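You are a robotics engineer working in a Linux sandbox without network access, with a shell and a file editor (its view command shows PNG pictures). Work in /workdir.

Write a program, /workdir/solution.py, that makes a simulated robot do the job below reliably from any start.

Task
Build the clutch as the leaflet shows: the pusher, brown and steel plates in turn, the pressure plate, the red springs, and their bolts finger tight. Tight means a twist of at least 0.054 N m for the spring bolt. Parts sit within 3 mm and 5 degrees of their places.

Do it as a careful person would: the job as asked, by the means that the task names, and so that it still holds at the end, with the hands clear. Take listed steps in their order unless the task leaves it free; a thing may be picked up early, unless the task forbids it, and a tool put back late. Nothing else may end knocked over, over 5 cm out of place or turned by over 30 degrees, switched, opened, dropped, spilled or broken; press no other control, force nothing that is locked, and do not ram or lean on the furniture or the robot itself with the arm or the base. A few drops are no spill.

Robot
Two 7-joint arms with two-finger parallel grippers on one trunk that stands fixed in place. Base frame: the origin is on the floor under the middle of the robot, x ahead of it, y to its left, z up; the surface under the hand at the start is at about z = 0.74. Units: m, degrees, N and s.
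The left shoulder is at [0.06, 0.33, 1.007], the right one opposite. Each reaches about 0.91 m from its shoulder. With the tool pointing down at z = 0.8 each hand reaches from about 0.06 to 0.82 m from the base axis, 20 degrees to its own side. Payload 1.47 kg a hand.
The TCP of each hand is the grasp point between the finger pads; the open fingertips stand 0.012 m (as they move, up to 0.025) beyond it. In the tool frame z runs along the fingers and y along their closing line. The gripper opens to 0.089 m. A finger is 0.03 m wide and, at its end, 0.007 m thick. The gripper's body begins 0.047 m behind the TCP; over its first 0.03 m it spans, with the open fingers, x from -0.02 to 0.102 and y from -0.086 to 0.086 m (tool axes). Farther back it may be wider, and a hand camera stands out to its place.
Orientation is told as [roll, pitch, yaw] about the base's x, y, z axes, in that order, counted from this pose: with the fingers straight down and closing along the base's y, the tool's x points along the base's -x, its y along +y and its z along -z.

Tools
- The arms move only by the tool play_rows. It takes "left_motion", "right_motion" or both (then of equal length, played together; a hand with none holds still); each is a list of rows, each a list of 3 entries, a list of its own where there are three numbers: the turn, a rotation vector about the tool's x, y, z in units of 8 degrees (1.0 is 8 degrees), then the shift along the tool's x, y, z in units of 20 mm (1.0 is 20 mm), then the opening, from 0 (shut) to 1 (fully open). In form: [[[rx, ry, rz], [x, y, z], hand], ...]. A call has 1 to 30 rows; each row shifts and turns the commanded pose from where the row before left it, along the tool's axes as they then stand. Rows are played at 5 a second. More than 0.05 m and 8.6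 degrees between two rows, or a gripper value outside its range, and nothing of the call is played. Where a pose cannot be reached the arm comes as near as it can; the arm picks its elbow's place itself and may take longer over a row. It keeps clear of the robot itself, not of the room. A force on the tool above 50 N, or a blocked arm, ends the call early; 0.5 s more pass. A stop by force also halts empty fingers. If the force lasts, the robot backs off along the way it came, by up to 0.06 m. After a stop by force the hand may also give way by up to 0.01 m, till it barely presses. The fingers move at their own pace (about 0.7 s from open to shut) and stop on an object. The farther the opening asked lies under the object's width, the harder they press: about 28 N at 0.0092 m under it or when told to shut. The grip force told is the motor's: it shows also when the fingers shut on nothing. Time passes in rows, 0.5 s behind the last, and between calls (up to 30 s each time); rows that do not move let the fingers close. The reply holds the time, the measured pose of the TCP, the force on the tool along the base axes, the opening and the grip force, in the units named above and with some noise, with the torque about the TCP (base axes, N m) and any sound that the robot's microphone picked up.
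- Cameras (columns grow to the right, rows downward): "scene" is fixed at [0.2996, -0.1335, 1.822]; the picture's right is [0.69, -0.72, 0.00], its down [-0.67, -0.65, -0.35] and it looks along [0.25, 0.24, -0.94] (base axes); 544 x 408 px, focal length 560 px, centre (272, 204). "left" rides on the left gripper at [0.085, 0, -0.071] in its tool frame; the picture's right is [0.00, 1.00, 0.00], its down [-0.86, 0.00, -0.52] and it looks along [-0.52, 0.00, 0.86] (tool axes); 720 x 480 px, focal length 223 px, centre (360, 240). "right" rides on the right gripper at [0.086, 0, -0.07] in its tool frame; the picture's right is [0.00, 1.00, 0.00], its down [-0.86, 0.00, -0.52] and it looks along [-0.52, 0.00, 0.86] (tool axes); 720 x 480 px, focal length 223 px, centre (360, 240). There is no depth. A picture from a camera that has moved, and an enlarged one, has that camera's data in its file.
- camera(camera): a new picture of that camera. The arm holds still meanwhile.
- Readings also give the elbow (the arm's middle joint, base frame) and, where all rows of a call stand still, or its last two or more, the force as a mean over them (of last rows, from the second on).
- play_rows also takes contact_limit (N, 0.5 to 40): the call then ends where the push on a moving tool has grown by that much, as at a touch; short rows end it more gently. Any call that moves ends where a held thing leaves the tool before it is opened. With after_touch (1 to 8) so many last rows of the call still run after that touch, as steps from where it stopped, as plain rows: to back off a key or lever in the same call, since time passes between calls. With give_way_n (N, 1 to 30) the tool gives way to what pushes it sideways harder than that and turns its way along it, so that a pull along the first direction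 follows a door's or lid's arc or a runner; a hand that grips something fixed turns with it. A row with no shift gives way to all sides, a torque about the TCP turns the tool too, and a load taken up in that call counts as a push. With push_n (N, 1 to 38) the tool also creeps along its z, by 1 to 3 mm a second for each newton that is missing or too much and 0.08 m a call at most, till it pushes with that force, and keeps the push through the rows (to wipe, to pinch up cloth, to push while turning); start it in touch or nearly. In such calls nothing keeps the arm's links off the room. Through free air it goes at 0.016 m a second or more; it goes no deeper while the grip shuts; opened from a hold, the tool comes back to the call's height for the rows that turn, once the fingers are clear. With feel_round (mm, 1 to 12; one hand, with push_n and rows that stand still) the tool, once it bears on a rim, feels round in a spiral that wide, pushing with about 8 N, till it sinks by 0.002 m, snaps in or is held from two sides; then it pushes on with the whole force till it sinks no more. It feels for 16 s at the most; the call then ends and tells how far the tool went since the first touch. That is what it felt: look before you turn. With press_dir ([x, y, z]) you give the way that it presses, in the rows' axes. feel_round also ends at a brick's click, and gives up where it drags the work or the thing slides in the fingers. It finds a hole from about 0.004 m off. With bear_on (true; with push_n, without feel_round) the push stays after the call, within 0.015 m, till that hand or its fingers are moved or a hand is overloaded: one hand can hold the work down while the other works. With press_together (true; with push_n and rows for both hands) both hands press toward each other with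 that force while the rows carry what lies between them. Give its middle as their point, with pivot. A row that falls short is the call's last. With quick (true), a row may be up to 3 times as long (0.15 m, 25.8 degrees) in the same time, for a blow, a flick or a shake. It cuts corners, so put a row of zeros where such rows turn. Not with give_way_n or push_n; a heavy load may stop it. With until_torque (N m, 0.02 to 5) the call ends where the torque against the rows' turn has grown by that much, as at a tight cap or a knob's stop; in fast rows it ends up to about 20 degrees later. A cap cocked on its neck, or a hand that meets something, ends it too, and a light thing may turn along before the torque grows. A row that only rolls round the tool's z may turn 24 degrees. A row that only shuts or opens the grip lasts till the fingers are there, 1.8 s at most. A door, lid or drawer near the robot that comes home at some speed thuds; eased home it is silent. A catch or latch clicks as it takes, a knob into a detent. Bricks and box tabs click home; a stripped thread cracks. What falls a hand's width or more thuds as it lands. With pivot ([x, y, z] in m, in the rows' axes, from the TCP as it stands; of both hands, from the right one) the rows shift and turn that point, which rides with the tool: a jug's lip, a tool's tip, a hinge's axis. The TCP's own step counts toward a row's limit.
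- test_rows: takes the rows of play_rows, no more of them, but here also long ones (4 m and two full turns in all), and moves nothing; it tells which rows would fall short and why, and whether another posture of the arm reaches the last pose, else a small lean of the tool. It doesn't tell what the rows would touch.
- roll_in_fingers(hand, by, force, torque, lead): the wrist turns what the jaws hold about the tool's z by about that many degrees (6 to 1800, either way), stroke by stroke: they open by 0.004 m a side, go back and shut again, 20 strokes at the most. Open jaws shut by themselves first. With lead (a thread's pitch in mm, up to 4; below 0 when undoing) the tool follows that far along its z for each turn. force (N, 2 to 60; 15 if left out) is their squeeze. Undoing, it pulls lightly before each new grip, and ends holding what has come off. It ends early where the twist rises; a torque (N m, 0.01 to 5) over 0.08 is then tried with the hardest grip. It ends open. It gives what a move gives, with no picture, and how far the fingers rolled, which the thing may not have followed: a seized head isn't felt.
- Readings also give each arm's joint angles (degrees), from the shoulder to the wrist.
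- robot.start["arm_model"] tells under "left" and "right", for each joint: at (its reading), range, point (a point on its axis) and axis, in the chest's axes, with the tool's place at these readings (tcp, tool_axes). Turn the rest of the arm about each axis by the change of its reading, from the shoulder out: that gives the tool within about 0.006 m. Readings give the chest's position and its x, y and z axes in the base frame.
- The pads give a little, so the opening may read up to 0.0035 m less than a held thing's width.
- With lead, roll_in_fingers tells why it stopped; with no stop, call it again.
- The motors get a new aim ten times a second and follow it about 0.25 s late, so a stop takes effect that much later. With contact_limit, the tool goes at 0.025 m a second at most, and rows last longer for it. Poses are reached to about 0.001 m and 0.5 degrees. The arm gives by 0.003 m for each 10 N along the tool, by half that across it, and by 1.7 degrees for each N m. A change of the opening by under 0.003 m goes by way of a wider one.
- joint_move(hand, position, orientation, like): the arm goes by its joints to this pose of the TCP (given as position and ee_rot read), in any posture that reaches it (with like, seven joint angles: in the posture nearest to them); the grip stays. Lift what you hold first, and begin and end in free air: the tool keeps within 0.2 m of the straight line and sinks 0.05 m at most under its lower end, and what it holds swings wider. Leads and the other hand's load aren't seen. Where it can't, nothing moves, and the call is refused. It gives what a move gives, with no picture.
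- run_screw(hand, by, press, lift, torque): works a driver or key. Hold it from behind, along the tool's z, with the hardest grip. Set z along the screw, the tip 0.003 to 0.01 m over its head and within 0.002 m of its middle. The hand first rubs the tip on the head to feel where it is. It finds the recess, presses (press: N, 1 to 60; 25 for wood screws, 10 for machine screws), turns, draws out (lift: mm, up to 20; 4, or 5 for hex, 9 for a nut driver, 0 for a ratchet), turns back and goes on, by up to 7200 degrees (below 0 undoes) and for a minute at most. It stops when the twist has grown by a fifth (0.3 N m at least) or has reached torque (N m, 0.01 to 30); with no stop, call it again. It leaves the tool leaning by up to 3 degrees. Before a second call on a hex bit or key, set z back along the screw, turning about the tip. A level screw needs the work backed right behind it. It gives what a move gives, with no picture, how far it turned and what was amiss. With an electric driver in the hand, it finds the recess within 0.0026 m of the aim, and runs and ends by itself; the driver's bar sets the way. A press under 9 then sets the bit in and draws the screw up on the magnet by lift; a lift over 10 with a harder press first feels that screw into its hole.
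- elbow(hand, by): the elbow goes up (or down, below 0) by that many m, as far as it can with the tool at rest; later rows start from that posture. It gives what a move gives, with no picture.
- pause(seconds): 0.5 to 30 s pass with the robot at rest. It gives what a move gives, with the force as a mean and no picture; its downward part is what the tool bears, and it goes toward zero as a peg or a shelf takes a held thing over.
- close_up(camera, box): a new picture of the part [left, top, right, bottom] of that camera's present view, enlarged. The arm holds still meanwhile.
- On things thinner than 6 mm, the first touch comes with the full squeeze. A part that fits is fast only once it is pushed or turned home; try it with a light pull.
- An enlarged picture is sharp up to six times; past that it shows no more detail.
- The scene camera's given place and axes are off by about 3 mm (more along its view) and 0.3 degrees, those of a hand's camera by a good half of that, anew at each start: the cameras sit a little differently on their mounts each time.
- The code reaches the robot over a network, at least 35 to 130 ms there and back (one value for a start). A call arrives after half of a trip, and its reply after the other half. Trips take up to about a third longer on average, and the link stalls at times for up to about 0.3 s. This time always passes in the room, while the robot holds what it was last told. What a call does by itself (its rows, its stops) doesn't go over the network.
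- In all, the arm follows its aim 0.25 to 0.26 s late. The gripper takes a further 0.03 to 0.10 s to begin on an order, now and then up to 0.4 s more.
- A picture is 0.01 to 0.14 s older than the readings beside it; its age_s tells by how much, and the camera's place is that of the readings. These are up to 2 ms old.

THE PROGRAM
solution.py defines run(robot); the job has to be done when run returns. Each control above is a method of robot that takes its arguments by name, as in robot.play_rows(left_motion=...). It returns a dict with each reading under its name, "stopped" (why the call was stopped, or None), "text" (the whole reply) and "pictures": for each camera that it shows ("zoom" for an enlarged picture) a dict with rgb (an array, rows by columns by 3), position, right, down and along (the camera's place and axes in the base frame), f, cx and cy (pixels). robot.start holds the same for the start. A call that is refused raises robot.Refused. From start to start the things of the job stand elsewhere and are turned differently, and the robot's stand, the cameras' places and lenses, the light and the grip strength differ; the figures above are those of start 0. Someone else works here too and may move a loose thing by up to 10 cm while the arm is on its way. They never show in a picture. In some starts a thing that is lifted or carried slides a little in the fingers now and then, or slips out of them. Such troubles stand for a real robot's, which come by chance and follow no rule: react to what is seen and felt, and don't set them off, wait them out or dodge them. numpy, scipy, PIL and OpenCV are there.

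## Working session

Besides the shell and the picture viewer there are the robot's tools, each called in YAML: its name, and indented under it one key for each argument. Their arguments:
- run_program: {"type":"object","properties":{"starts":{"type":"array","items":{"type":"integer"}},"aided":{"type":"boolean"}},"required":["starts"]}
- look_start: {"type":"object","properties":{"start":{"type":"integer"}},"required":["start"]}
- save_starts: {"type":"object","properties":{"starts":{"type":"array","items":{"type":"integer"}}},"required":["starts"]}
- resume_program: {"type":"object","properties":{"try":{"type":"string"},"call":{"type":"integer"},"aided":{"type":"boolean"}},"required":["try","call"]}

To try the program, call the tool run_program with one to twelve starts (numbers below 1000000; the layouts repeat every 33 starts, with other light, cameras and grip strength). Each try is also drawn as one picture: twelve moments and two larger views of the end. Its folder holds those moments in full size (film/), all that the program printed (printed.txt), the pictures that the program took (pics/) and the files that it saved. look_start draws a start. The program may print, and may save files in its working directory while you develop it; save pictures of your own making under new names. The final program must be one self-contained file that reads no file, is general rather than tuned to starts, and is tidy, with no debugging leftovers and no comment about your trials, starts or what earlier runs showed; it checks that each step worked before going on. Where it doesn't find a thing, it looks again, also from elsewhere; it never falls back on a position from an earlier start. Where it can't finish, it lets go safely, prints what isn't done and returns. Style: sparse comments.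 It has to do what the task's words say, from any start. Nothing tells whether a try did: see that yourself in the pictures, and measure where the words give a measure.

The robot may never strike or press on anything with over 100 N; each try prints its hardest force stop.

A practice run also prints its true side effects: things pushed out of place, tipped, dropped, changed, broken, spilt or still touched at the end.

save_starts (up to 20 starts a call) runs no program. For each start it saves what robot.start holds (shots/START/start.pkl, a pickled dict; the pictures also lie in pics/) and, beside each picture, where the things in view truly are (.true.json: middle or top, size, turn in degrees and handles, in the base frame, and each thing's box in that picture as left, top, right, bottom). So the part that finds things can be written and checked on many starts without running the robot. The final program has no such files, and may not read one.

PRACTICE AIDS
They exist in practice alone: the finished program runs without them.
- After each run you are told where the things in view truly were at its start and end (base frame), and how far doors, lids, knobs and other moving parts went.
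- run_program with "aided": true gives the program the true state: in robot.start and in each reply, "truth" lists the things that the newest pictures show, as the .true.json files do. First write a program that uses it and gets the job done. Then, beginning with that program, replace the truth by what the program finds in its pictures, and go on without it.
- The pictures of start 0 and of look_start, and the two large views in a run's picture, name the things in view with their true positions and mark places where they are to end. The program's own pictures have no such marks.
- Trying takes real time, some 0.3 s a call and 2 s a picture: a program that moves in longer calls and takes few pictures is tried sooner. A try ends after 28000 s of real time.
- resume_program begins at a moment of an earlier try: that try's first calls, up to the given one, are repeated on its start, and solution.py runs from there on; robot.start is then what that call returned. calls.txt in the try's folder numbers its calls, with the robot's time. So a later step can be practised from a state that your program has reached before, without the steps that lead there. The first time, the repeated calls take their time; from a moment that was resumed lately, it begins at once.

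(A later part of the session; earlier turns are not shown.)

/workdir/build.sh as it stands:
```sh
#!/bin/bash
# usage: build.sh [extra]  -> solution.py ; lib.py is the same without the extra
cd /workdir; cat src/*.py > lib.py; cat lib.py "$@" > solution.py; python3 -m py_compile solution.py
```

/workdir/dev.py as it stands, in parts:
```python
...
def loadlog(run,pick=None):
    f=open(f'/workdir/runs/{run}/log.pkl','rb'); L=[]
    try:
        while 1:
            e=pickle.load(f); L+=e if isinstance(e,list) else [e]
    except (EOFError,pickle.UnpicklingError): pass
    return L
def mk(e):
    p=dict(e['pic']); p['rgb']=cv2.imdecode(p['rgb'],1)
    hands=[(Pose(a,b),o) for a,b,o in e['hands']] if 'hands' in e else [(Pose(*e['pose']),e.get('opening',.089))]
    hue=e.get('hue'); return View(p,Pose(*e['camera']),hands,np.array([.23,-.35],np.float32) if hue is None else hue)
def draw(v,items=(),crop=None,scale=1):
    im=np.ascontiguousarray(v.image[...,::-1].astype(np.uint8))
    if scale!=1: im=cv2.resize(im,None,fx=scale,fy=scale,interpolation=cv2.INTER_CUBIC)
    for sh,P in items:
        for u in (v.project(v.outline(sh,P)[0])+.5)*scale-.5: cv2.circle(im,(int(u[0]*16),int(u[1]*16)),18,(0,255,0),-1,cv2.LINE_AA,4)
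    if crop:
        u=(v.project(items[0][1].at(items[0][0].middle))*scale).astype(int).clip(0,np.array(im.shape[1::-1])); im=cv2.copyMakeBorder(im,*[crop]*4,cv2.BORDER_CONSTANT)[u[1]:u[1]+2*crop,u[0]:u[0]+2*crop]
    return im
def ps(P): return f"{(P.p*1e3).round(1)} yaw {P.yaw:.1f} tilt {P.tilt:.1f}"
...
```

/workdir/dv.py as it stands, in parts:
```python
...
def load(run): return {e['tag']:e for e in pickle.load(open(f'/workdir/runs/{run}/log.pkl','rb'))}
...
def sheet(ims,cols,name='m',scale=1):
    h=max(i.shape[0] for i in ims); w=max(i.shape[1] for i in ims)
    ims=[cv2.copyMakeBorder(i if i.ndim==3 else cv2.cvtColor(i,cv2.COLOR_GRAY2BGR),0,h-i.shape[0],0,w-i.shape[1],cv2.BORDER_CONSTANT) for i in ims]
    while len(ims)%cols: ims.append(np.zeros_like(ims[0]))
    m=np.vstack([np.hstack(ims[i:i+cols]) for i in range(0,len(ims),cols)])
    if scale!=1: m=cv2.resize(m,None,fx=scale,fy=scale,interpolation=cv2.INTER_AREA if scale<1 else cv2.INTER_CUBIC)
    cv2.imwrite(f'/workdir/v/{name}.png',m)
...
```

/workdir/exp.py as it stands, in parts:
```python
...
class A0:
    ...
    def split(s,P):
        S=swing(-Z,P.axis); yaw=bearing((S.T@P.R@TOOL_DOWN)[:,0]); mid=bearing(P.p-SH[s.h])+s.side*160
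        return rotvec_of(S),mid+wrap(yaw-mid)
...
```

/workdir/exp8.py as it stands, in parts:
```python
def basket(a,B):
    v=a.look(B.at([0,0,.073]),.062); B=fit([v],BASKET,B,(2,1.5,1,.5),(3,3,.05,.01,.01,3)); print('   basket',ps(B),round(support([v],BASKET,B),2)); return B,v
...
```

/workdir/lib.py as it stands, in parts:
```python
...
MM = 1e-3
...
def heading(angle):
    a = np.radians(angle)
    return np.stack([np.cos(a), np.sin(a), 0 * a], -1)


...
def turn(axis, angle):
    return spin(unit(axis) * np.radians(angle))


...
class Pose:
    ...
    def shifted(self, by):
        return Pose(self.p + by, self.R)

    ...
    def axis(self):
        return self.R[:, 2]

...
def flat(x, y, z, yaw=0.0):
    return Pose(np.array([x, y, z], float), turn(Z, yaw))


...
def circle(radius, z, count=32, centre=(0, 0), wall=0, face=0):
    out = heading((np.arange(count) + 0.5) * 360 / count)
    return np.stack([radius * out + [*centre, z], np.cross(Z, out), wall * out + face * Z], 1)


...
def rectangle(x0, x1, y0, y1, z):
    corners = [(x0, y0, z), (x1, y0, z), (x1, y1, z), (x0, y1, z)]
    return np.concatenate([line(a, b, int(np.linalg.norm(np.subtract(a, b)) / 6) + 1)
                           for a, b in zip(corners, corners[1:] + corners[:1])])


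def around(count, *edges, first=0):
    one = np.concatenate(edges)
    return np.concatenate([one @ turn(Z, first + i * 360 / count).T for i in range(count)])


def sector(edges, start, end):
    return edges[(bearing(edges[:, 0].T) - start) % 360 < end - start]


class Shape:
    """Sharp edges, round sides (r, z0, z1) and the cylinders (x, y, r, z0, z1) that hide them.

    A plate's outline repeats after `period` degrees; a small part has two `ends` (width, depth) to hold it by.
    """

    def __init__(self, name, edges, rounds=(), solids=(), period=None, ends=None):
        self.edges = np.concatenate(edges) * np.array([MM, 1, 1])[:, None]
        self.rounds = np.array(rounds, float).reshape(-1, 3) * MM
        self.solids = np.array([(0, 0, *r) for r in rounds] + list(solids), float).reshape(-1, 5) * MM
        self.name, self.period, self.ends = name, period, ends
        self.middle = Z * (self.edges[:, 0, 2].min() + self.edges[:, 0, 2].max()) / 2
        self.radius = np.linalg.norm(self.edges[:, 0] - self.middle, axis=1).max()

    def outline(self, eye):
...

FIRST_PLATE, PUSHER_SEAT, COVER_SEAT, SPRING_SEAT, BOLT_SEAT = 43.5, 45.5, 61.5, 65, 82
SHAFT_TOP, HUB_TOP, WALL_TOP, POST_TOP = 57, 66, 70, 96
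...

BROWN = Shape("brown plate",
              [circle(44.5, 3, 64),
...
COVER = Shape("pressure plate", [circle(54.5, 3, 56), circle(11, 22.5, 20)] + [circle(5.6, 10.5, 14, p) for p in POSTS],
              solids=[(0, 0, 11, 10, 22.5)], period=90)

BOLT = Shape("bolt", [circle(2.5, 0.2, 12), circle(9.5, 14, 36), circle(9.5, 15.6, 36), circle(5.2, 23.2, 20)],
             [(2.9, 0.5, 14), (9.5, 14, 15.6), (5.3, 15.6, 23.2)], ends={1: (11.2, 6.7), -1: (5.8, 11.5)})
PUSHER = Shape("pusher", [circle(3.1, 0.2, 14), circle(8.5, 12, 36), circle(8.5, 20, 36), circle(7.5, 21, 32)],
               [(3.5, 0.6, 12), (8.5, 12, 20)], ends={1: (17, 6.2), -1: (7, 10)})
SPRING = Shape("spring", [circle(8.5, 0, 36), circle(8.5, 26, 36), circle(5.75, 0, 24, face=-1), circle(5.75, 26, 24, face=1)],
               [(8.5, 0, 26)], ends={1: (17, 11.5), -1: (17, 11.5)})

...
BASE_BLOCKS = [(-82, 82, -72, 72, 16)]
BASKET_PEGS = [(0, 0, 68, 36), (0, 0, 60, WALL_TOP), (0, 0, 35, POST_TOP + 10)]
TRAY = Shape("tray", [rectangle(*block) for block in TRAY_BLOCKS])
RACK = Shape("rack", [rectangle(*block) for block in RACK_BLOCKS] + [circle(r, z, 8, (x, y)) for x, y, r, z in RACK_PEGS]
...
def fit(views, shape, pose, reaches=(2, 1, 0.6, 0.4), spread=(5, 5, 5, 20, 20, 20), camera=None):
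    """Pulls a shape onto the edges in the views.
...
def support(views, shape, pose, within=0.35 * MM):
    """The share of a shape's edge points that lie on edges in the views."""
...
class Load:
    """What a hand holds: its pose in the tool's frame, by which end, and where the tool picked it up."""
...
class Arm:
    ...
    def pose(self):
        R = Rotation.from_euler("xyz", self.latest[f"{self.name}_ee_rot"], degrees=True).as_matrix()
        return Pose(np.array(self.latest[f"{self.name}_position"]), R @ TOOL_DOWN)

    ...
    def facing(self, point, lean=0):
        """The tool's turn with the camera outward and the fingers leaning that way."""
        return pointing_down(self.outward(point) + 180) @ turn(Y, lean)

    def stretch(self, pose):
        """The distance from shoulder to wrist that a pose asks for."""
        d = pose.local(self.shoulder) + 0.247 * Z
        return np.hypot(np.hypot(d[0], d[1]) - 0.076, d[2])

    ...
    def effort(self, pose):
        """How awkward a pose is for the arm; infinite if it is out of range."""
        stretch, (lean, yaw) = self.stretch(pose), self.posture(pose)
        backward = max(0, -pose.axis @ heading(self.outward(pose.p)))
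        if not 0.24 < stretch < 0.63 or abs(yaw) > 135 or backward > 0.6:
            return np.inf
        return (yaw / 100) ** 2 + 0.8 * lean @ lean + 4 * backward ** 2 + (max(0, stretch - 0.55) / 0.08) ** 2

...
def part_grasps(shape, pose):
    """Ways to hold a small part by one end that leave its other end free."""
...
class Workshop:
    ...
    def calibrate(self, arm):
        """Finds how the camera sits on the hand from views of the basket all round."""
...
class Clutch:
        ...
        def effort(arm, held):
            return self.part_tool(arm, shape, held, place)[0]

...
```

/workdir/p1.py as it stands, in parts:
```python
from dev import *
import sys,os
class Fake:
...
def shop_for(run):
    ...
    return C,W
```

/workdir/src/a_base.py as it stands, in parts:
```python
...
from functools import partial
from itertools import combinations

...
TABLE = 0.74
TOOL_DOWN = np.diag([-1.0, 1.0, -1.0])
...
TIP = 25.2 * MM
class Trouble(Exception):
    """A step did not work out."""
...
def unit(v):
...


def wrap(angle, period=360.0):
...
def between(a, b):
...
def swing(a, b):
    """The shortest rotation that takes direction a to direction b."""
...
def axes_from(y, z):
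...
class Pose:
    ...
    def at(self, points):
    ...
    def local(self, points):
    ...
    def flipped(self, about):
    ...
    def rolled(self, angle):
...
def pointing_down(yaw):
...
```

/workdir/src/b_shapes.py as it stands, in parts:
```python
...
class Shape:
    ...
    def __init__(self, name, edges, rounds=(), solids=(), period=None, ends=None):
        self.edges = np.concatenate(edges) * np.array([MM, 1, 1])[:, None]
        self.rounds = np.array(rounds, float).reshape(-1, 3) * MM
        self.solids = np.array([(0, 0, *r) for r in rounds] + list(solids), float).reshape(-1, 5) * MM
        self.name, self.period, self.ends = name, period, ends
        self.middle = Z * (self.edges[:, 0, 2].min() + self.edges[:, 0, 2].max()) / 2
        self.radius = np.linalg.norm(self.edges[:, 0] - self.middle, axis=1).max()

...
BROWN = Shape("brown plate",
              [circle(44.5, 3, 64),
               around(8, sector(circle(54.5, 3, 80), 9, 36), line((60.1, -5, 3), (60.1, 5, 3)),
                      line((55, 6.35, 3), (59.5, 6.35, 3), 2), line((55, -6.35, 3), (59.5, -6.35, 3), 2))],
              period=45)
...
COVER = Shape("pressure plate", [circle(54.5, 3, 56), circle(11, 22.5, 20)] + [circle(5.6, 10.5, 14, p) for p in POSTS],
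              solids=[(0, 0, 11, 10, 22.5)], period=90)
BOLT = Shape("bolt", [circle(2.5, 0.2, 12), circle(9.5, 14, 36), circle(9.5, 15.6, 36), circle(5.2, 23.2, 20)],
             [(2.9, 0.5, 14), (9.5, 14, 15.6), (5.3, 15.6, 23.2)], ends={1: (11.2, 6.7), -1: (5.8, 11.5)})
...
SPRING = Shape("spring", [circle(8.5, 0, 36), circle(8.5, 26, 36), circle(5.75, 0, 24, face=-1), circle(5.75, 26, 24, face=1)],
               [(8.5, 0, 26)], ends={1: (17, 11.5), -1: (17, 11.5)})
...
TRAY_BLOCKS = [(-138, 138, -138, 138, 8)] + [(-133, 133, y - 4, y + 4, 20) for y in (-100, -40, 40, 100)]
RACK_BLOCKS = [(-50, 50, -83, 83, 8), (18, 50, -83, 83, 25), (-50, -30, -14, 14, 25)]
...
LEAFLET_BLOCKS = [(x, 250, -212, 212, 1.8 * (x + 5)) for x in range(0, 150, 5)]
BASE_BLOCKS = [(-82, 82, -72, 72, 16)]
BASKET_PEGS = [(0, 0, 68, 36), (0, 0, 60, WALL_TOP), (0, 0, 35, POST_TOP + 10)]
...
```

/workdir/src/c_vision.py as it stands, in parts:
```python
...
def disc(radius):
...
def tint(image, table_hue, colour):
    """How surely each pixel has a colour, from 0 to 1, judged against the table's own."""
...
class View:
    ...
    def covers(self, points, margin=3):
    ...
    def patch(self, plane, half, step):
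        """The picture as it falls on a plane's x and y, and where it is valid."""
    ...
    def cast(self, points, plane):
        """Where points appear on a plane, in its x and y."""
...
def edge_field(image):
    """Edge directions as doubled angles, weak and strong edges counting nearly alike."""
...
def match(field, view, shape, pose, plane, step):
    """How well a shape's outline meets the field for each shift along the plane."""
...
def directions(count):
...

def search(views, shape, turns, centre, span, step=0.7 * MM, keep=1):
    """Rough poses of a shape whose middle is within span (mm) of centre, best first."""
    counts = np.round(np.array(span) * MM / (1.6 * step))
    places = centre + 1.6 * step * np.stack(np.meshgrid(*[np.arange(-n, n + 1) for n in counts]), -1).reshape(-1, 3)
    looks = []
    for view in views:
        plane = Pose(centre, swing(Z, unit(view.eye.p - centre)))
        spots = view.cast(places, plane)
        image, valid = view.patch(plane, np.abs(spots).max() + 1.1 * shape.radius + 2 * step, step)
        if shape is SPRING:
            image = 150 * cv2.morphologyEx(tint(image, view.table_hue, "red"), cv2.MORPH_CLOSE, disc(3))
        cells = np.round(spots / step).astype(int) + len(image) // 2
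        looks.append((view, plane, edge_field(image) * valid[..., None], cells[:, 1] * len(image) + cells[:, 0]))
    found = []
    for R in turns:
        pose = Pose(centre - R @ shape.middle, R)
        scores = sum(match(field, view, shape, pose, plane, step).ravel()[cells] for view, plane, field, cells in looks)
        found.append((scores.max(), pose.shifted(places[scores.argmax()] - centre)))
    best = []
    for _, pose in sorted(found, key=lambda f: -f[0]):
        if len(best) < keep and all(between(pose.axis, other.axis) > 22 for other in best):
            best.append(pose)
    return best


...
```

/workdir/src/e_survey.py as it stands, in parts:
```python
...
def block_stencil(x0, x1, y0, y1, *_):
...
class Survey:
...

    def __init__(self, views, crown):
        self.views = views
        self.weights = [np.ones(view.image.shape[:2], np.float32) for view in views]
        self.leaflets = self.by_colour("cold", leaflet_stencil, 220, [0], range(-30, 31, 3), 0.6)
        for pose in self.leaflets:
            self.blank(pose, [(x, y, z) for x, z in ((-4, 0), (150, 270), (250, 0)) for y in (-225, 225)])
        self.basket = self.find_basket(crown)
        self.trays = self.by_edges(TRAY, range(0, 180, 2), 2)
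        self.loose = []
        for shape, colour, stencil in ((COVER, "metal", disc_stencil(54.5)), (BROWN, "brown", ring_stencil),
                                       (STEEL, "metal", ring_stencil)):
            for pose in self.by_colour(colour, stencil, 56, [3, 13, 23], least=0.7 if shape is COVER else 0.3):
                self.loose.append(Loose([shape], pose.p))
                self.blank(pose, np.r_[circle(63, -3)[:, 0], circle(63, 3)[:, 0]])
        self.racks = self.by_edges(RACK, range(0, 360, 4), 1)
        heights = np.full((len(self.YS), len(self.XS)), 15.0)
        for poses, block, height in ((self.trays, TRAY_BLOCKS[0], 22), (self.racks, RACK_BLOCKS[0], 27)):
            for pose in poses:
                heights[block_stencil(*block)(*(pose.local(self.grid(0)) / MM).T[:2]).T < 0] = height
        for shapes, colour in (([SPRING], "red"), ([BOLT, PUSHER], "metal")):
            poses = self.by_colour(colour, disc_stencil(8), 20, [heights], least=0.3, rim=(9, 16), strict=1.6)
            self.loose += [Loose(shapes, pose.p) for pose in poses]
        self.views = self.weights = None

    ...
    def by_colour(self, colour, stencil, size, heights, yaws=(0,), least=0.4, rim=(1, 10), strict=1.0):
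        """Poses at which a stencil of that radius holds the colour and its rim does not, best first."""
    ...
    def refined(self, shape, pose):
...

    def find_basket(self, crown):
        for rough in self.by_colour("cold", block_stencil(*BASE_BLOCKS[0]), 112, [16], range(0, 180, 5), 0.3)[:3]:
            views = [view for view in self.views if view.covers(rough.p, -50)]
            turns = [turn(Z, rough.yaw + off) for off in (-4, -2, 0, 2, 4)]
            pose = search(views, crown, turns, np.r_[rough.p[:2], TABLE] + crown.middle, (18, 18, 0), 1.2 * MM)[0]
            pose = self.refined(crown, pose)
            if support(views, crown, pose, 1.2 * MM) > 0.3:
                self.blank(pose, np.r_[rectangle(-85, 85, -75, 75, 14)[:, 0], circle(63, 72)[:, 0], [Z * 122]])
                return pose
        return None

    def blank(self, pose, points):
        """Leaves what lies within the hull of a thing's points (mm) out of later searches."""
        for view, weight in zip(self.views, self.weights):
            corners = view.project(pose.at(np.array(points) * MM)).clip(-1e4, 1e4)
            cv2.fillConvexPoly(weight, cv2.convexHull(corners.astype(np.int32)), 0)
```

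```bash
cd /workdir && cat > t.py <<'E'
from p1 import *
C,W=shop_for('026_start100')
P=flat(.7591,.0123,.74)
for a in W.arms:
    print(a.name,a.shoulder, a.pose.p)
    for lean in (0,10,20,30,40,50,60):
        T=Pose(P.p+Z*.04,a.facing(P.p,lean)); print(lean,round(a.stretch(T),3),round(a.effort(T),2),T.axis.round(2),end=' | ')
    print()
G=list(part_grasps(PUSHER,P)); print(len(G),min(g.tool.tilt for g in G))
print([ps(l) for l in W.table.leaflets])
E
python3 t.py
```

```text
left [0.06   0.3302 1.0069] [0.5361 0.3333 1.016 ]
0 0.692 inf [ 0.  0. -1.] | 10 0.65 inf [ 0.16 -0.07 -0.98] | 20 0.612 0.71 [ 0.31 -0.14 -0.94] | 30 0.581 0.37 [ 0.46 -0.21 -0.87] | 40 0.558 0.4 [ 0.59 -0.27 -0.77] | 50 0.545 0.61 [ 0.7  -0.32 -0.64] | 60 0.543 0.88 [ 0.79 -0.36 -0.5 ] | 
right [ 0.06   -0.3298  1.0069] [ 0.4345 -0.1593  1.041 ]
0 0.703 inf [ 0.  0. -1.] | 10 0.661 inf [ 0.16  0.08 -0.98] | 20 0.623 0.92 [ 0.31  0.15 -0.94] | 30 0.591 0.48 [ 0.45  0.22 -0.87] | 40 0.568 0.44 [ 0.58  0.28 -0.77] | 50 0.555 0.61 [ 0.69  0.34 -0.64] | 60 0.553 0.88 [ 0.78  0.38 -0.5 ] | 
240 169.99999999936006
['[784.  62. 740.] yaw 0.0 tilt 0.0']
```

```bash
cd /workdir && cat > t.py <<'E'
from dev import *
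L=loadlog('026_start114'); print(len(L)); 
idx=[i for i,e in enumerate(L) if e['tag'] in('examine','view_basket')]
print([(i,L[i]['tag'][:2],round(L[i]['t'])) for i in idx[-22:]])
L2=loadlog('026_start121'); print([(i,e['tag'][:2],round(e['t'])) for i,e in enumerate(L2)][-45:])
E
python3 t.py
```

```text
172
[(122, 'ex', 816), (123, 'ex', 819), (125, 'vi', 839), (126, 'vi', 841), (127, 'vi', 858), (128, 'ex', 868), (129, 'ex', 870), (130, 'ex', 872), (132, 'vi', 894), (133, 'vi', 896), (134, 'vi', 914), (135, 'ex', 922), (136, 'ex', 925), (137, 'ex', 927), (145, 'vi', 987), (146, 'ex', 996), (147, 'ex', 998), (148, 'ex', 1000), (150, 'vi', 1025), (151, 'vi', 1027), (152, 'vi', 1046), (171, 'vi', 1159)]
[(77, 'ex', 538), (78, 'ex', 540), (79, 'pi', 548), (80, 'vi', 560), (81, 'vi', 562), (82, 'vi', 581), (83, 'ex', 589), (84, 'ex', 590), (85, 'ex', 592), (86, 'pi', 600), (87, 'vi', 612), (88, 'vi', 614), (89, 'vi', 632), (90, 'ex', 641), (91, 'ex', 643), (92, 'ex', 645), (93, 'pi', 652), (94, 'su', 672), (95, 'su', 674), (96, 'su', 677), (97, 'su', 685), (98, 'su', 688), (99, 'su', 691), (100, 'vi', 709), (101, 'su', 714), (102, 'su', 717), (103, 'su', 720), (104, 'su', 728), (105, 'su', 731), (106, 'su', 734), (107, 'vi', 749), (108, 'su', 756), (109, 'su', 759), (110, 'su', 762), (111, 'su', 770), (112, 'su', 773), (113, 'su', 776), (114, 'vi', 795), (115, 'su', 801), (116, 'su', 804), (117, 'su', 807), (118, 'su', 815), (119, 'su', 818), (120, 'su', 821), (121, 'vi', 842)]
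```

```bash
cd /workdir && cat > t.py <<'E'
from dev import *
L=loadlog('026_start114'); L2=loadlog('026_start121')
sheet([draw(mk(e))[:,90:630] for e in (L[134],L[152],L[146],L2[100])],2)
E
python3 t.py
```

```text
(no output)
```

View /workdir/v/m.png

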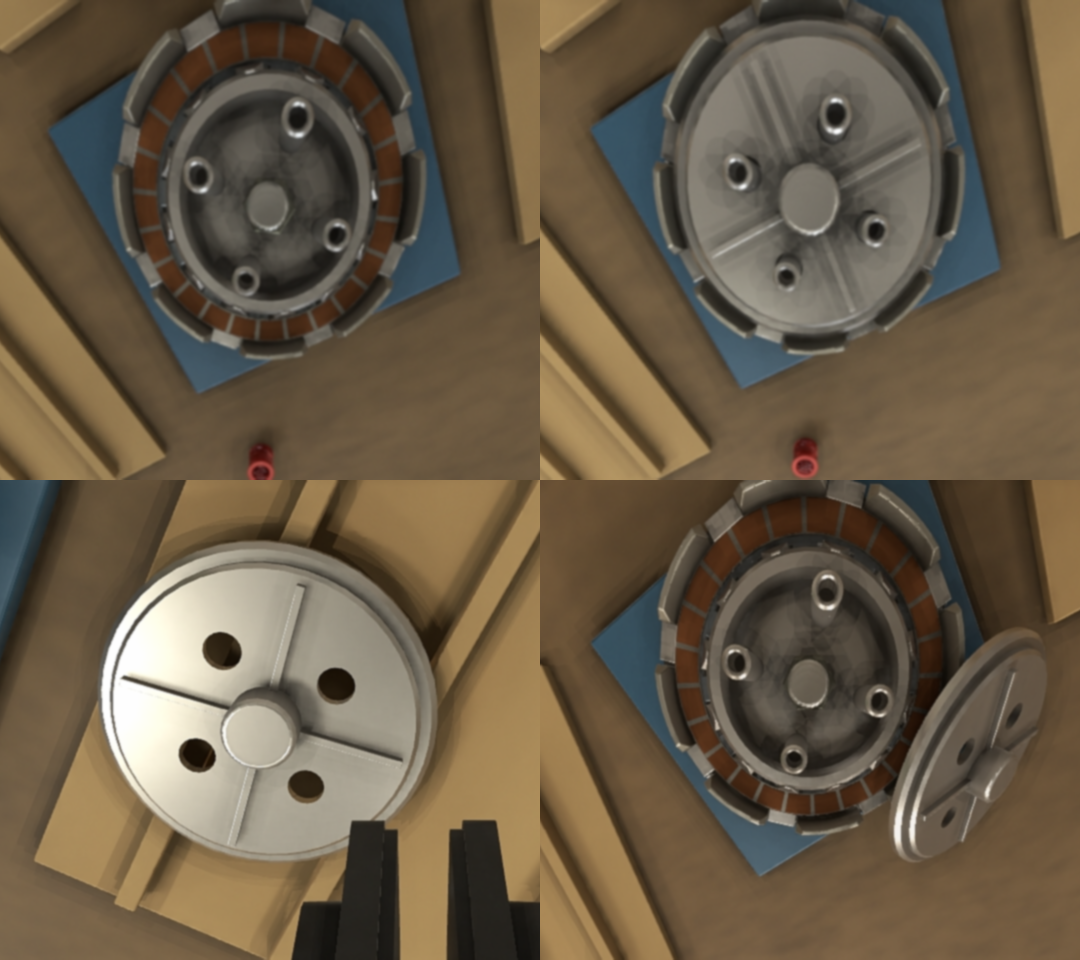

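```bash
cd /workdir && cp -r src src_v1 && python3 - <<'E'
import re
p='src/b_shapes.py'; s=open(p).read()
s=s.replace('''    A plate's outline repeats after `period` degrees; a small part has two `ends` (width, depth) to hold it by.
    """

    def __init__(self, name, edges, rounds=(), solids=(), period=None, ends=None):''','''    A plate's outline repeats after `period` degrees. Each of the `grips` is an end (1 is the top), the width there,
    and from where to where the pads may bear, counted from that end; the first one of an end is its best.
    """

    def __init__(self, name, edges, rounds=(), solids=(), period=None, grips=()):''')
s=s.replace("self.name, self.period, self.ends = name, period, ends","self.name, self.period, self.grips = name, period, grips")
a=s.index("FIRST_PLATE, PUSHER_SEAT"); b=s.index("BROWN = Shape")
s=s[:a]+'''FIRST_PLATE, PUSHER_SEAT, SPRING_SEAT, BOLT_SEAT = 43.5, 45.5, 72, 82
SHAFT_TOP, HUB_TOP, WALL_TOP, POST_TOP = 57, 66, 70, 96
POSTS = [tuple(25.46 * heading(45 + 90 * k)[:2]) for k in range(4)]
POST_SOLIDS = [(*p, 5, 42, POST_TOP - 0.6) for p in POSTS]


def post_tops(bolted=()):
    return Shape("posts", [circle(9.5, POST_TOP + 1.6, 32, p) if k in bolted else circle(3, POST_TOP - 0.6, 20, p)
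                           for k, p in enumerate(POSTS)], solids=POST_SOLIDS)


HUB = Shape("hub", [circle(3, POST_TOP - 0.6, 20, p) for p in POSTS]
            + [circle(35.85, HUB_TOP, 48), circle(40, HUB_TOP, 48), circle(7.5, SHAFT_TOP, 16)], solids=POST_SOLIDS)
BORE = Shape("bore", [circle(3.7, SHAFT_TOP - 1, 20)])
BASKET = Shape("basket", [rectangle(-82, 82, -72, 72, 16), around(8, sector(circle(60, WALL_TOP - 1, 80), 9, 36),
                                                                  sector(circle(56, WALL_TOP - 1, 80), 9, 36))],
               solids=[(0, 0, 68, 17, 36), (0, 0, 59, 36, WALL_TOP - 2)])

'''+s[b:]
s=s.replace("solids=[(0, 0, 11, 10, 22.5)], period=90)","solids=[(0, 0, 11, 10, 22.5)], period=90, grips=[(1, 22, 1, 8.5)])")
s=s.replace("[(2.9, 0.5, 14), (9.5, 14, 15.6), (5.3, 15.6, 23.2)], ends={1: (11.2, 6.7), -1: (5.8, 11.5)})",
"[(2.9, 0.5, 14), (9.5, 14, 15.6), (5.3, 15.6, 23.2)],\n             grips=[(1, 11.2, 0, 6.7), (-1, 5.8, 0, 11.5), (1, 19, 7.5, 13)])")
s=s.replace("ends={1: (17, 6.2), -1: (7, 10)})","grips=[(1, 17, 0.5, 6.2), (-1, 7, 0, 10), (1, 17, 1, 11)])")
s=s.replace("ends={1: (17, 11.5), -1: (17, 11.5)})","grips=[(1, 17, 0, 11.5), (-1, 17, 0, 11.5)])")
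s=s.replace('''BASKET_PEGS = [(0, 0, 68, 36), (0, 0, 60, WALL_TOP), (0, 0, 35, POST_TOP + 10)]
''','''BASKET_PEGS = ([(0, 0, 68, 36), (0, 0, 8.5, HUB_TOP + 1)] + [(*p, 5, POST_TOP) for p in POSTS]
               + [(*r * heading(a)[:2], 2.2, top) for r, top in ((38, HUB_TOP), (58, WALL_TOP)) for a in range(0, 360, 3)])
COVER_PEGS = [(0, 0, 52, 12), (0, 0, 11, 23)]
RING_PEGS = [(*51 * heading(a)[:2], 10, 3) for a in range(0, 360, 10)]
''')
open(p,'w').write(s)
E
cat > t.py <<'E'
from dev import *
import lib
L=loadlog('026_start114')
OLD=HUB
b=None
for i,e in enumerate(L):
    if e['tag']=='view_basket':
        v=mk(e)
        if b is None:
            import re
            t=open('runs/026_start114/trace.txt').read(); m=re.findall(r'sup calibrate.*basket \[(.*?)\] y(\S+)',t)[-1]; b=Pose(np.array(m[0].split(),float)*MM,turn(Z,float(m[1])))
        sp=(3,3,.01,.01,.01,3)
        h=fit([v],HUB,b,(1.5,1,.5),sp); P=post_tops(); p=fit([v],P,b,(1.5,1,.5),sp); w=fit([v],BASKET,b,(1.5,1,.5),sp)
        f=lambda q:f"{((q.p-b.p)*1e3)[:2].round(1)} {q.yaw-b.yaw:.1f}"
        print(i,e['hand'][0],round((v.eye.p[2]-.74)*1e3),'hub',f(h),f"{support([v],HUB,h):.2f}",'posts',f(p),f"{support([v],P,p):.2f}",'wall',f(w),f"{support([v],BASKET,b,.8*MM):.2f} {support([v],BASKET,b.shifted(X*.012+Y*.009),.8*MM):.2f} bore {support([v],BORE,b):.2f}")
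E
./build.sh; python3 t.py
```

```text
33 l 274 hub [-0.3 -0. ] 0.2 0.68 posts [-0.5  0.1] 0.1 0.68 wall [ 0.3 -1.5] 0.4 0.21 0.13 bore 0.11
49 r 272 hub [-0.3 -0.1] 0.0 0.82 posts [-0.4  0. ] -0.0 0.75 wall [0.8 1.1] -0.4 0.28 0.22 bore 0.55
50 r 221 hub [0.1 0.1] 0.1 0.88 posts [0.  0.2] -0.1 0.86 wall [ 0.1 -1. ] 0.7 0.22 0.19 bore 0.51
51 l 229 hub [ 0.2 -0.4] 0.1 0.65 posts [ 0.2 -0.7] 0.1 0.60 wall [-1.  -0.7] 0.7 0.19 0.11 bore 0.78
52 r 274 hub [-0.1 -0.3] -0.0 0.74 posts [-0.2 -0.2] -0.1 0.66 wall [0.9 1.1] -0.5 0.27 0.18 bore 0.03
63 l 271 hub [-0.   0.2] 0.2 0.62 posts [-0.2  0.3] 0.1 0.72 wall [ 0.6 -1.5] 0.4 0.21 0.14 bore 0.00
68 l 273 hub [-0.1 -0. ] 0.1 0.63 posts [-0.3  0.1] 0.1 0.77 wall [0.9 1.5] 0.0 0.16 0.18 bore 0.01
69 l 203 hub [-0.8  0.3] 0.6 0.45 posts [-0.9  0.4] 0.4 0.75 wall [0.9 0.7] -0.0 0.20 0.14 bore 0.02
70 l 273 hub [-0.1  0. ] 0.2 0.60 posts [-0.3  0.1] 0.1 0.74 wall [ 1.1 -1.5] 0.2 0.20 0.13 bore 0.02
75 r 275 hub [-0.3 -0. ] 0.0 0.81 posts [-0.3  0.1] 0.0 0.80 wall [1.2 1.5] -0.1 0.17 0.19 bore 0.03
76 r 203 hub [-0.1  0.1] -0.2 0.48 posts [-0.4  0.2] -0.4 0.67 wall [-0.8  1.2] -0.4 0.24 0.14 bore 0.06
77 r 273 hub [-0.3 -0.3] -0.0 0.74 posts [-0.4 -0.1] -0.1 0.59 wall [1. 1.] -0.1 0.26 0.17 bore 0.03
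88 l 273 hub [-0.2  0.2] 0.2 0.68 posts [-0.4  0.3] 0.2 0.72 wall [ 0.9 -0.5] 0.3 0.20 0.13 bore 0.01
99 l 271 hub [-0.3  0.1] 0.2 0.68 posts [-0.5  0.1] 0.0 0.75 wall [ 0.7 -0.6] 0.3 0.21 0.16 bore 0.01
104 l 273 hub [-0.2  0.3] 0.2 0.64 posts [-0.4  0.4] 0.1 0.72 wall [ 0.8 -1.5] 0.1 0.17 0.16 bore 0.01
105 l 203 hub [-0.5 -0.1] 0.0 0.40 posts [-0.7 -0.1] -0.1 0.67 wall [ 1.3 -0.8] 1.1 0.11 0.10 bore 0.10
106 l 273 hub [-0.2  0.2] 0.2 0.61 posts [-0.4  0.2] 0.1 0.70 wall [ 0.4 -1.1] 0.6 0.21 0.13 bore 0.02
111 l 274 hub [-0.3  0.3] 0.2 0.62 posts [-0.5  0.4] 0.1 0.73 wall [ 0.5 -1.3] 0.4 0.17 0.17 bore 0.01
112 l 203 hub [-0.3  0.1] 0.6 0.45 posts [-0.5  0.3] 0.3 0.71 wall [1.3 0.7] -0.1 0.19 0.13 bore 0.11
113 l 273 hub [-0.   0.2] 0.3 0.68 posts [-0.2  0.3] 0.2 0.73 wall [ 0.5 -1.2] 0.6 0.20 0.11 bore 0.01
118 l 275 hub [ 0.1 -0.1] 0.1 0.63 posts [-0.2  0.1] 0.0 0.72 wall [1.2 1.3] 0.0 0.14 0.12 bore 0.01
119 l 202 hub [-0.5  0.1] 0.4 0.40 posts [-0.7  0.3] 0.3 0.71 wall [1.4 1. ] 0.1 0.17 0.15 bore 0.03
120 l 273 hub [-0.1  0.1] 0.2 0.61 posts [-0.4  0.2] 0.1 0.73 wall [ 0.5 -1.1] 0.7 0.19 0.14 bore 0.02
125 r 273 hub [-0.  -0.3] -0.1 0.71 posts [-0.1 -0.2] -0.1 0.65 wall [-1.3  1.3] -0.2 0.24 0.16 bore 0.01
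126 r 205 hub [-0.1 -0.1] -0.1 0.59 posts [-0.2 -0.2] -0.1 0.81 wall [ 0.9 -0.2] -0.2 0.20 0.18 bore 0.22
127 r 272 hub [-0.1 -0.3] 0.0 0.76 posts [-0.2 -0.1] -0.0 0.69 wall [1.4 1.2] -0.1 0.27 0.17 bore 0.04
132 l 272 hub [-0.3  0. ] 0.3 0.67 posts [-0.5  0.1] 0.2 0.73 wall [0.9 1.5] 0.1 0.18 0.18 bore 0.02
133 l 204 hub [-0.4  0.1] 0.4 0.39 posts [-0.6  0.3] 0.2 0.70 wall [1.2 0.5] -0.0 0.25 0.12 bore 0.01
134 l 275 hub [0.  0.1] 0.2 0.64 posts [-0.2  0.2] 0.1 0.71 wall [ 0.5 -1.3] 0.3 0.19 0.12 bore 0.01
145 l 275 hub [-0.1  0.1] 0.0 0.64 posts [-0.3  0.2] 0.1 0.67 wall [ 0.4 -1.4] 0.6 0.18 0.12 bore 0.01
150 l 273 hub [-0.  -0.1] 0.3 0.64 posts [-0.3 -0. ] 0.2 0.69 wall [ 0.8 -1.6] 0.4 0.15 0.15 bore 0.01
151 l 220 hub [-1.3 -0.7] -0.5 0.11 posts [-1.2  0.5] -0.1 0.13 wall [0.1 0.9] 0.5 0.28 0.10 bore 0.07
152 l 273 hub [-0.3  0.3] 0.2 0.31 posts [-0.4  0.3] 0.2 0.71 wall [ 0.4 -1.1] 0.6 0.28 0.16 bore 0.01
171 l 272 hub [-0.1  0.1] 0.2 0.32 posts [-0.1  0.1] 0.2 0.73 wall [-0.7 -1.4] 0.2 0.20 0.11 bore 0.01
```

```bash
cd /workdir && cat > t.py <<'E'
from dev import *
import re
L=loadlog('026_start114')
t=open('runs/026_start114/trace.txt').read(); m=re.findall(r'sup calibrate.*basket \[(.*?)\] y(\S+)',t)[-1]; b=Pose(np.array(m[0].split(),float)*MM,turn(Z,float(m[1])))
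sheet([draw(mk(L[i]),[(BASKET,b)]) for i in (152,151,133,3)],2)
E
python3 t.py
```

```text
(no output)
```

View /workdir/v/m.png

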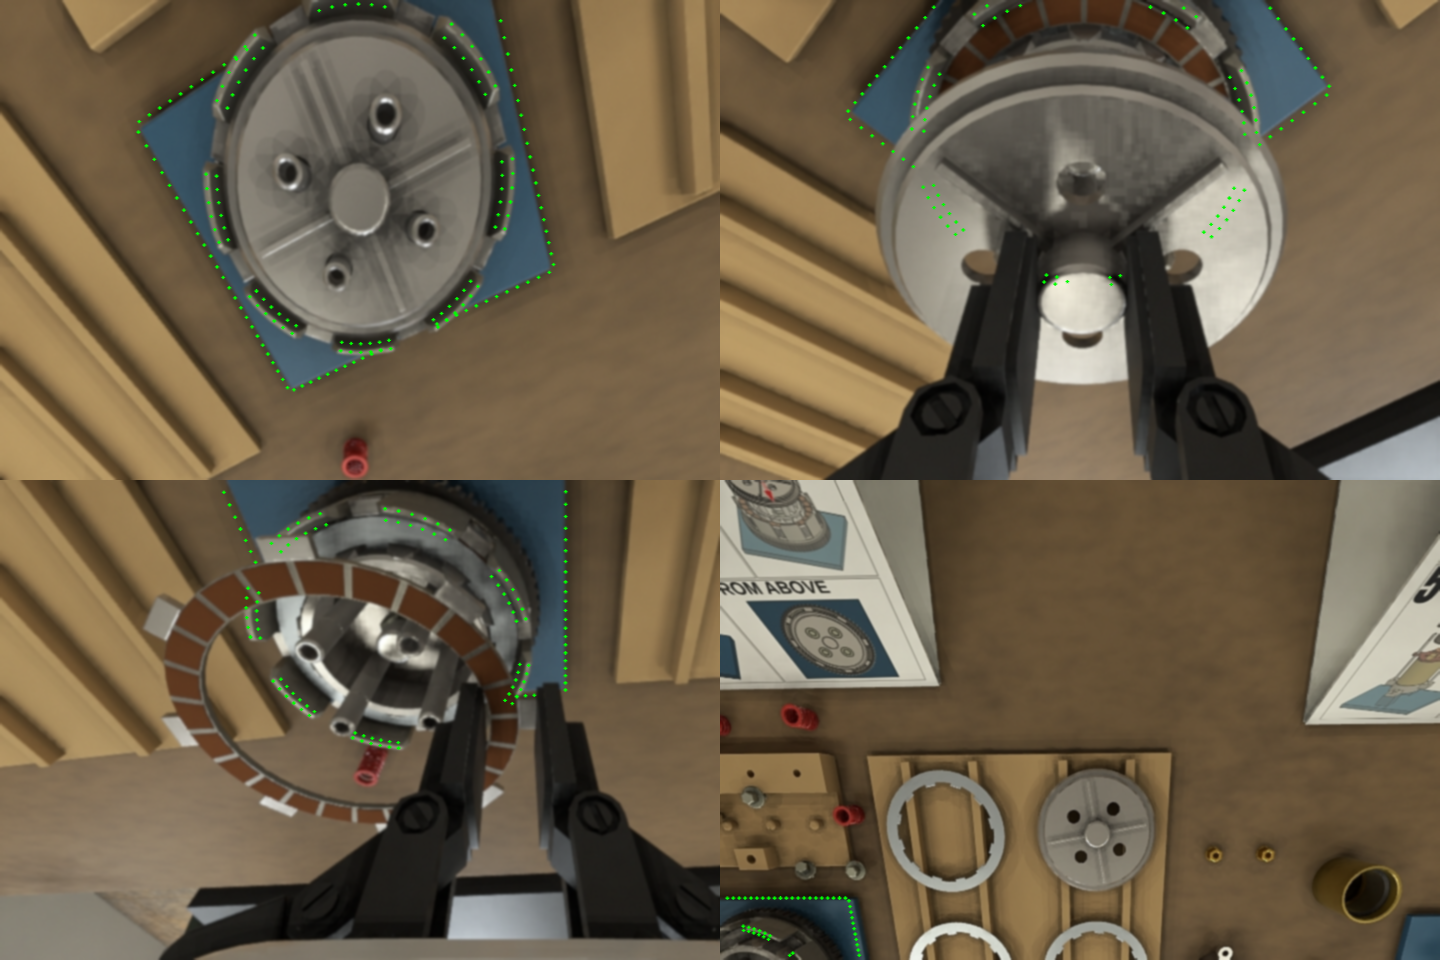

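```bash
cd /workdir && cat > t.py <<'E'
from dev import *
import re
V=[]
for run in ('026_start114','026_start100'):
    L=loadlog(run)
    t=open(f'runs/{run}/trace.txt').read(); m=re.findall(r'sup calibrate.*basket \[(.*?)\] y(\S+)',t)[-1]; b=Pose(np.array(m[0].split(),float)*MM,turn(Z,float(m[1])))
    cam={e['hand']:e['camera'] for e in L[20:60]}
    for i,e in enumerate(L[:140]):
        if i<20 or (e['tag']=='view_basket' and i%3==0):
            e['camera']=cam[e['hand']]; V.append((mk(e),b))
sol=[(0, 0, 68, 10, 36), (0, 0, 59, 36, 68)]
def S(sh): return np.mean([support([v],sh,b,.5*MM) for v,b in V])
r=[(S(Shape('',[rectangle(-a,a,-c,c,z)],solids=sol)),a,c,z) for a in (78,79,80,81,82) for c in (a-10,) for z in (6,8,10,12,14,16)]
print(sorted(r)[::-1][:4]); _,a,c,z=max(r)
r=[(S(Shape('',[rectangle(-a+dx,a+dx,-c+dy,c+dy,z)],solids=sol)),dx,dy) for dx in (-1,0,1) for dy in (-1,0,1)]
print(sorted(r)[::-1][:3])
r=[(round(S(Shape('',[around(8,sector(circle(q,z,80),9,36))],solids=sol)),2),q,z) for q in np.arange(55,63,.5) for z in (68,69,70)]
print(sorted(r)[::-1][:10])
E
python3 t.py
```

```text
[(np.float64(0.6051950321545658), 82, 72, 10), (np.float64(0.6037445816650264), 82, 72, 12), (np.float64(0.5345325936005888), 81, 71, 14), (np.float64(0.3961752602343293), 81, 71, 16)]
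[(np.float64(0.6051950321545658), 0, 0), (np.float64(0.5218906149020889), 0, -1), (np.float64(0.47677940595349394), 0, 1)]
[(np.float64(0.76), np.float64(61.0), 69), (np.float64(0.58), np.float64(61.0), 68), (np.float64(0.57), np.float64(60.5), 70), (np.float64(0.57), np.float64(59.0), 69), (np.float64(0.56), np.float64(61.5), 68), (np.float64(0.54), np.float64(58.5), 70), (np.float64(0.51), np.float64(59.0), 68), (np.float64(0.51), np.float64(58.5), 69), (np.float64(0.49), np.float64(59.0), 70), (np.float64(0.48), np.float64(59.5), 68)]
```

```bash
cd /workdir && python3 - <<'E'
p='src/b_shapes.py'; s=open(p).read()
a=s.index('BASKET = Shape("basket"'); b=s.index("BROWN = Shape")
s=s[:a]+'''BASKET = Shape("basket", [rectangle(-82, 82, -72, 72, 11), around(8, sector(circle(61, WALL_TOP - 1, 80), 9, 36))],
               solids=[(0, 0, 68, 11, 36), (0, 0, 60, 36, WALL_TOP - 2)])

'''+s[b:]
s=s.replace("BASE_BLOCKS = [(-82, 82, -72, 72, 16)]","BASE_BLOCKS = [(-82, 82, -72, 72, 12)]").replace("(58, WALL_TOP)","(58.8, WALL_TOP)")
open(p,'w').write(s)

p='src/c_vision.py'; s=open(p).read()
a=s.index("def search(views")
s=s[:a]+'''def scan(views, shape, turns, centre, span, step):
    """For each turn, the score and pose of the best place for a shape's middle within span (mm) of centre."""
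    counts = np.round(np.array(span) * MM / (1.6 * step))
    places = centre + 1.6 * step * np.stack(np.meshgrid(*[np.arange(-n, n + 1) for n in counts]), -1).reshape(-1, 3)
    looks = []
    for view in views:
        plane = Pose(centre, swing(Z, unit(view.eye.p - centre)))
        spots = view.cast(places, plane)
        image, valid = view.patch(plane, np.abs(spots).max() + 1.1 * shape.radius + 2 * step, step)
        if shape is SPRING:
            image = 150 * cv2.morphologyEx(tint(image, view.table_hue, "red"), cv2.MORPH_CLOSE, disc(3))
        cells = np.round(spots / step).astype(int) + len(image) // 2
        looks.append((view, plane, edge_field(image) * valid[..., None], cells[:, 1] * len(image) + cells[:, 0]))
    for R in turns:
        pose = Pose(centre - R @ shape.middle, R)
        scores = sum(match(field, view, shape, pose, plane, step).ravel()[cells] for view, plane, field, cells in looks)
        yield scores.max(), pose.shifted(places[scores.argmax()] - centre)


def distinct(scored, count):
    """The best few poses that are not alike."""
    best = []
    for _, pose in sorted(scored, key=lambda option: -option[0]):
        if len(best) < count and all(between(pose.axis, other.axis) > 22 or np.linalg.norm(pose.p - other.p) > 0.025
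                                     for other in best):
            best.append(pose)
    return best


def search(views, shape, turns, centre, span, step=0.7 * MM):
    return distinct(scan(views, shape, turns, centre, span, step), 1)[0]


def part_turns(shape):
    return [swing(Z, axis) for axis in directions(260) if shape is not SPRING or axis[2] > 0]


def refine(views, shape, pose, tilt=20):
    """A shape with the fitted pose and support that a rough pose leads to."""
    if shape.period:
        turns = [pose.rolled(yaw).R for yaw in range(0, shape.period, 3)]
        pose = search(views, shape, turns, pose.at(shape.middle), (2, 2, 4), 1.0 * MM)
        pose = fit(views, shape, pose, (2.5, 1.5, 1, 0.5), (3, 3, 5, 4, 4, 3))
    else:
        pose = fit(views, shape, pose, (2, 1.2, 0.8, 0.5, 0.3), (5, 5, 5, tilt, tilt, 1))
    return support(views, shape, pose), shape, pose


def best_of(found):
    return max(found, key=lambda option: option[0], default=(0, None, None))


def recognise_part(views, shapes, centre):
    """The small part that best explains the views: its support, shape and pose."""
    found, span = [], (10, 10, 14)
    for shape in shapes:
        guesses = distinct(scan(views, shape, part_turns(shape), centre, span, 0.7 * MM), 3)
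        found += [refine(views, shape, pose) for pose in guesses]
        for R in (np.eye(3), turn(X, 180)):
            agreement, _, pose = refine(views, shape, search(views, shape, [R], centre, span), tilt=0.01)
            found.append((agreement + 0.04, shape, pose))
    return best_of(found)


def recognise_plate(views, shape, centre, normal):
    """A plate's support, shape and pose."""
    leans = [swing(Z, axis) for axis in directions(1000) if axis @ normal > 0.88]
    return best_of([refine(views, shape, search(views, shape, turns, centre, (10, 10, 16), 1.2 * MM))
                    for turns in ([swing(Z, normal)], leans)])


def recognise_fallen(views, shape, basket, stack):
    """The support, shape and pose of a part that lies on the basket or leans on it."""
    scored = []
    if shape.period:
        for radius, levels in ((0, (75, 97)), (30, (75, 97)), (60, (50, 75)), (90, (25, 50))):
            for out in heading(np.linspace(0, 360, radius // 5 + 1, endpoint=False)):
                turns = [swing(Z, axis) for axis in directions(900)
                         if axis[2] > 0.9 - radius / 150 and abs(np.cross(axis, out)[2]) < 0.4 and axis @ out > -0.4]
                for level in levels:
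                    scored += scan(views, shape, turns, basket.p + (radius * out + level * Z) * MM, (17, 17, 13), 1.8 * MM)
        scored = [(score, pose) for score, pose in scored if np.linalg.norm(basket.local(pose.p) / MM - (stack - 8) * Z) > 11]
    else:
        for x, y in product(range(-45, 46, 30), repeat=2):
            scored += scan(views, shape, part_turns(shape), basket.at(np.array([x, y, stack + 13]) * MM), (16, 16, 14), 0.8 * MM)
        scored = [(score, pose) for score, pose in scored
                  if np.linalg.norm(basket.local(pose.at(shape.middle))[:2] / MM - POSTS, axis=1).min() > 8]
    return best_of([refine(views, shape, pose) for pose in distinct(scored, 10)])
'''
open(p,'w').write(s)

p='src/a_base.py'; s=open(p).read()
s=s.replace("from itertools import combinations","from itertools import combinations, product")
open(p,'w').write(s)

p='src/e_survey.py'; s=open(p).read()
s=s.replace("def __init__(self, views, crown):","def __init__(self, views):").replace("self.find_basket(crown)","self.find_basket()")
s=s.replace("for poses, block, height in ((self.trays, TRAY_BLOCKS[0], 22), (self.racks, RACK_BLOCKS[0], 27)):",
 "for poses, block, height in ((self.trays, TRAY_BLOCKS[0], 22), (self.racks, RACK_BLOCKS[0], 27),\n                                     ([self.basket], BASE_BLOCKS[0], 23)):")
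a=s.index("    def find_basket"); b=s.index("    def blank")
s=s[:a]+'''    def find_basket(self):
        for rough in self.by_colour("cold", block_stencil(*BASE_BLOCKS[0]), 112, [12], range(0, 180, 5), 0.3)[:3]:
            views = [view for view in self.views if view.covers(rough.p, -50)]
            turns = [turn(Z, rough.yaw + off) for off in range(-8, 9, 2)]
            pose = search(views, BASKET, turns, np.r_[rough.p[:2], TABLE] + BASKET.middle, (24, 24, 0), 1.4 * MM)
            pose = self.refined(BASKET, pose)
            if support(views, BASKET, pose, 1.2 * MM) > 0.3:
                self.blank(pose, np.r_[circle(72, 10), circle(72, 38), circle(64, 73), circle(38, 108)][:, 0])
                return pose
        raise Trouble("the basket is not in sight")

'''+s[b:]
open(p,'w').write(s)
E
cat > src/f_grasps.py <<'E'


# ---------------------------------------------------------------- free space and grasps

FINGER_GAP = 3.5 * MM


class Relief:
    """Heights over the table around a place, grown sideways by several margins."""
    MARGINS = {0: 7.0, 1: 4.0, 2: 2.2, 3: 1.2, 5: 0.5, 8: 0.15, 12: 0.0}
    HALF = 500

    def __init__(self, focus, things):
        self.corner = focus[:2] - self.HALF * MM
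        outlines = []
        for pose, blocks, pegs in things:
            outlines += [pose.at(np.array([(x, y, top) for x in (x0, x1) for y in (y0, y1)]) * MM)
                         for x0, x1, y0, y1, top in blocks]
            outlines += [pose.at(circle(r, top, 24, (x, y))[:, 0] * MM) for x, y, r, top in pegs]
        heights = np.zeros((2 * self.HALF,) * 2, np.uint16)
        for outline in sorted(outlines, key=lambda points: points[:, 2].max()):
            top = max(0, round((outline[:, 2].max() - TABLE) / MM))
            cv2.fillConvexPoly(heights, cv2.convexHull(self.cells(outline)), top)
        self.maps = {margin: cv2.dilate(heights, disc(margin)) for margin in self.MARGINS}

    def cells(self, points):
        return np.round((points[:, :2] - self.corner) / MM).astype(np.int32).clip(0, 2 * self.HALF - 1)

    def ground(self, points):
        """The points, set down on what lies under them."""
        x, y = self.cells(points).T
        return np.c_[points[:, :2], TABLE + self.maps[0][y, x] * MM]

    def risk(self, points):
        """0 where all points are well clear, more the closer they come, infinite if they touch."""
        x, y = self.cells(points).T
        above, risk = (points[:, 2] - TABLE) / MM, np.inf
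        for margin, heights in self.maps.items():
            if (above < heights[y, x] + 1 + 0.15 * margin).any():
                break
            risk = self.MARGINS[margin]
        return risk


@dataclass(eq=False)
class Grasp:
    """A tool pose and the width between the pads; end is 0 for a hold that only serves to move a part elsewhere."""
    tool: Pose
    width: float
    cost: float = 0.0
    end: int = 1


def end_face(shape, pose, end):
    """The frame at one end of a part, its z pointing away from the part."""
    pose = pose if end > 0 else pose.flipped(shape.middle)
    return pose.shifted(shape.length * pose.axis)


def end_grasp(depth, pitch=0.0, offset=15):
    """The tool in an end's frame, the pads' deepest corner `depth` mm down and `offset` mm beside the axis."""
    side, R = np.copysign(1, pitch), TOOL_DOWN @ turn(Y, pitch)
    return Pose(np.array([side * offset, 0, -depth]) * MM - R @ [-15 * MM * side, 0, TIP], R)


def end_grasps(shape, pose, pitches):
    """Ways to hold a part across its axis at one end."""
    for (end, width, start, depth), pitch, offset in product(shape.grips, pitches, (15, 10, 6, 3.5, 2)):
        tool = end_grasp(depth, pitch, offset)
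        x, _, z = tool.local(np.arange(-depth + 0.25, -start, 0.5)[:, None] * Z * MM).T / MM
        contact = 0.5 * ((np.abs(x) < 13.5) & (z < TIP / MM - 1.5)).sum()
        cost = 0.4 * max(0, 6 - contact) + abs(pitch) / 90 + (15 - offset) / 30
        face = end_face(shape, pose, end)
        for roll in range(0, 360, 15) if contact >= 3 else ():
            yield Grasp(face.rolled(roll) @ tool, width * MM, cost, end)


def lengthwise_grasps(shape, pose):
    """Ways to hold a small part with a pad on each end."""
    for roll, side, offset, depth in product(range(0, 360, 15), (1, -1), (0, 11, -11), (6, 3)):
        R = turn(Z, roll) @ axes_from(side * Z, X)
        yield Grasp(pose @ Pose(shape.middle + R @ [offset * MM, 0, depth * MM - TIP], R), shape.length, abs(offset) / 20, 0)


def ring_grasps(shape, pose):
    """Ways to hold a ring across a tab or tooth, the deeper the better."""
    radius, width = (51.05, 18.3) if shape is BROWN else (47.8, 13.4)
    pitches = (0, 20, -20, 40, -40) if pose.tilt > 15 else (0,)
    for angle, side, depth, pitch in product(np.arange(0, 360, 1.5 * len(pitches)), (90, -90), (9.5, 6, 2.2, -1.2), pitches):
        off, R = abs(wrap(angle, shape.period)), pointing_down(angle + side) @ turn(Y, pitch)
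        if off <= 16.5 and (depth > 3 or not pitch):
            tool = Pose((heading(angle) * radius - depth * Z) * MM - R @ (TIP * Z), R)
            yield Grasp(pose @ tool, width * MM, (off / 13) ** 4 + (9.5 - depth) / 3, int(not pitch))


def grasps(shape, pose):
    if shape is COVER:
        found = list(end_grasps(shape, pose, (0.0, 15, -15, 30, -30) if pose.tilt > 15 else (0.0,)))
    elif shape.period:
        found = ring_grasps(shape, pose)
    else:
        pitches = np.outer([0.0, 10, 20, 30, 40, 55, 70, 80, 90], [1, -1]).ravel()
        found = [*end_grasps(shape, pose, pitches), *lengthwise_grasps(shape, pose)]
    return [grasp for grasp in found if grasp.tool.tilt > 119]


def load_of(shape, held, width, end):
    """A part as it comes to lie between the pads; a spring's held end counts as its top."""
    if end and not shape.period:
        if shape is SPRING and end < 0:
            held, end = held.flipped(shape.middle), 1
        R = axes_from(Y, held.axis * [1, 0, 1])
        held = Pose(held.at(shape.middle) * [1, 0, 1] - R @ shape.middle, R)
    return Load(shape, held, width, end)


def can_place(load):
    """Whether a part can go to its seat as it is held."""
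    shape, held = load.shape, load.pose
    pitch = np.degrees(np.arctan2(held.axis[0], -held.axis[2]))
    if load.end < 1 or shape is BOLT and load.width > 15 * MM:
        return False
    if shape is COVER:
        return held.tilt > 174 and np.linalg.norm(held.p[:2]) < 5 * MM and abs(wrap(held.yaw - 45, 90)) < 7
    if shape.period:
        return held.tilt > 174
    if shape is PUSHER:
        return abs(pitch) < 4 and abs(held.p[0]) < 3 * MM and held.p[2] > TIP + 13.3 * MM
    return -16 < pitch < 42
E
python3 - <<'E'
p='/workdir/src/b_shapes.py'; s=open(p).read()
s=s.replace('''        self.middle = Z * (self.edges[:, 0, 2].min() + self.edges[:, 0, 2].max()) / 2
''','''        self.length = self.edges[:, 0, 2].max()
        self.middle = Z * (self.edges[:, 0, 2].min() + self.length) / 2
''')
open(p,'w').write(s)
E
```

```text
(no output)
```

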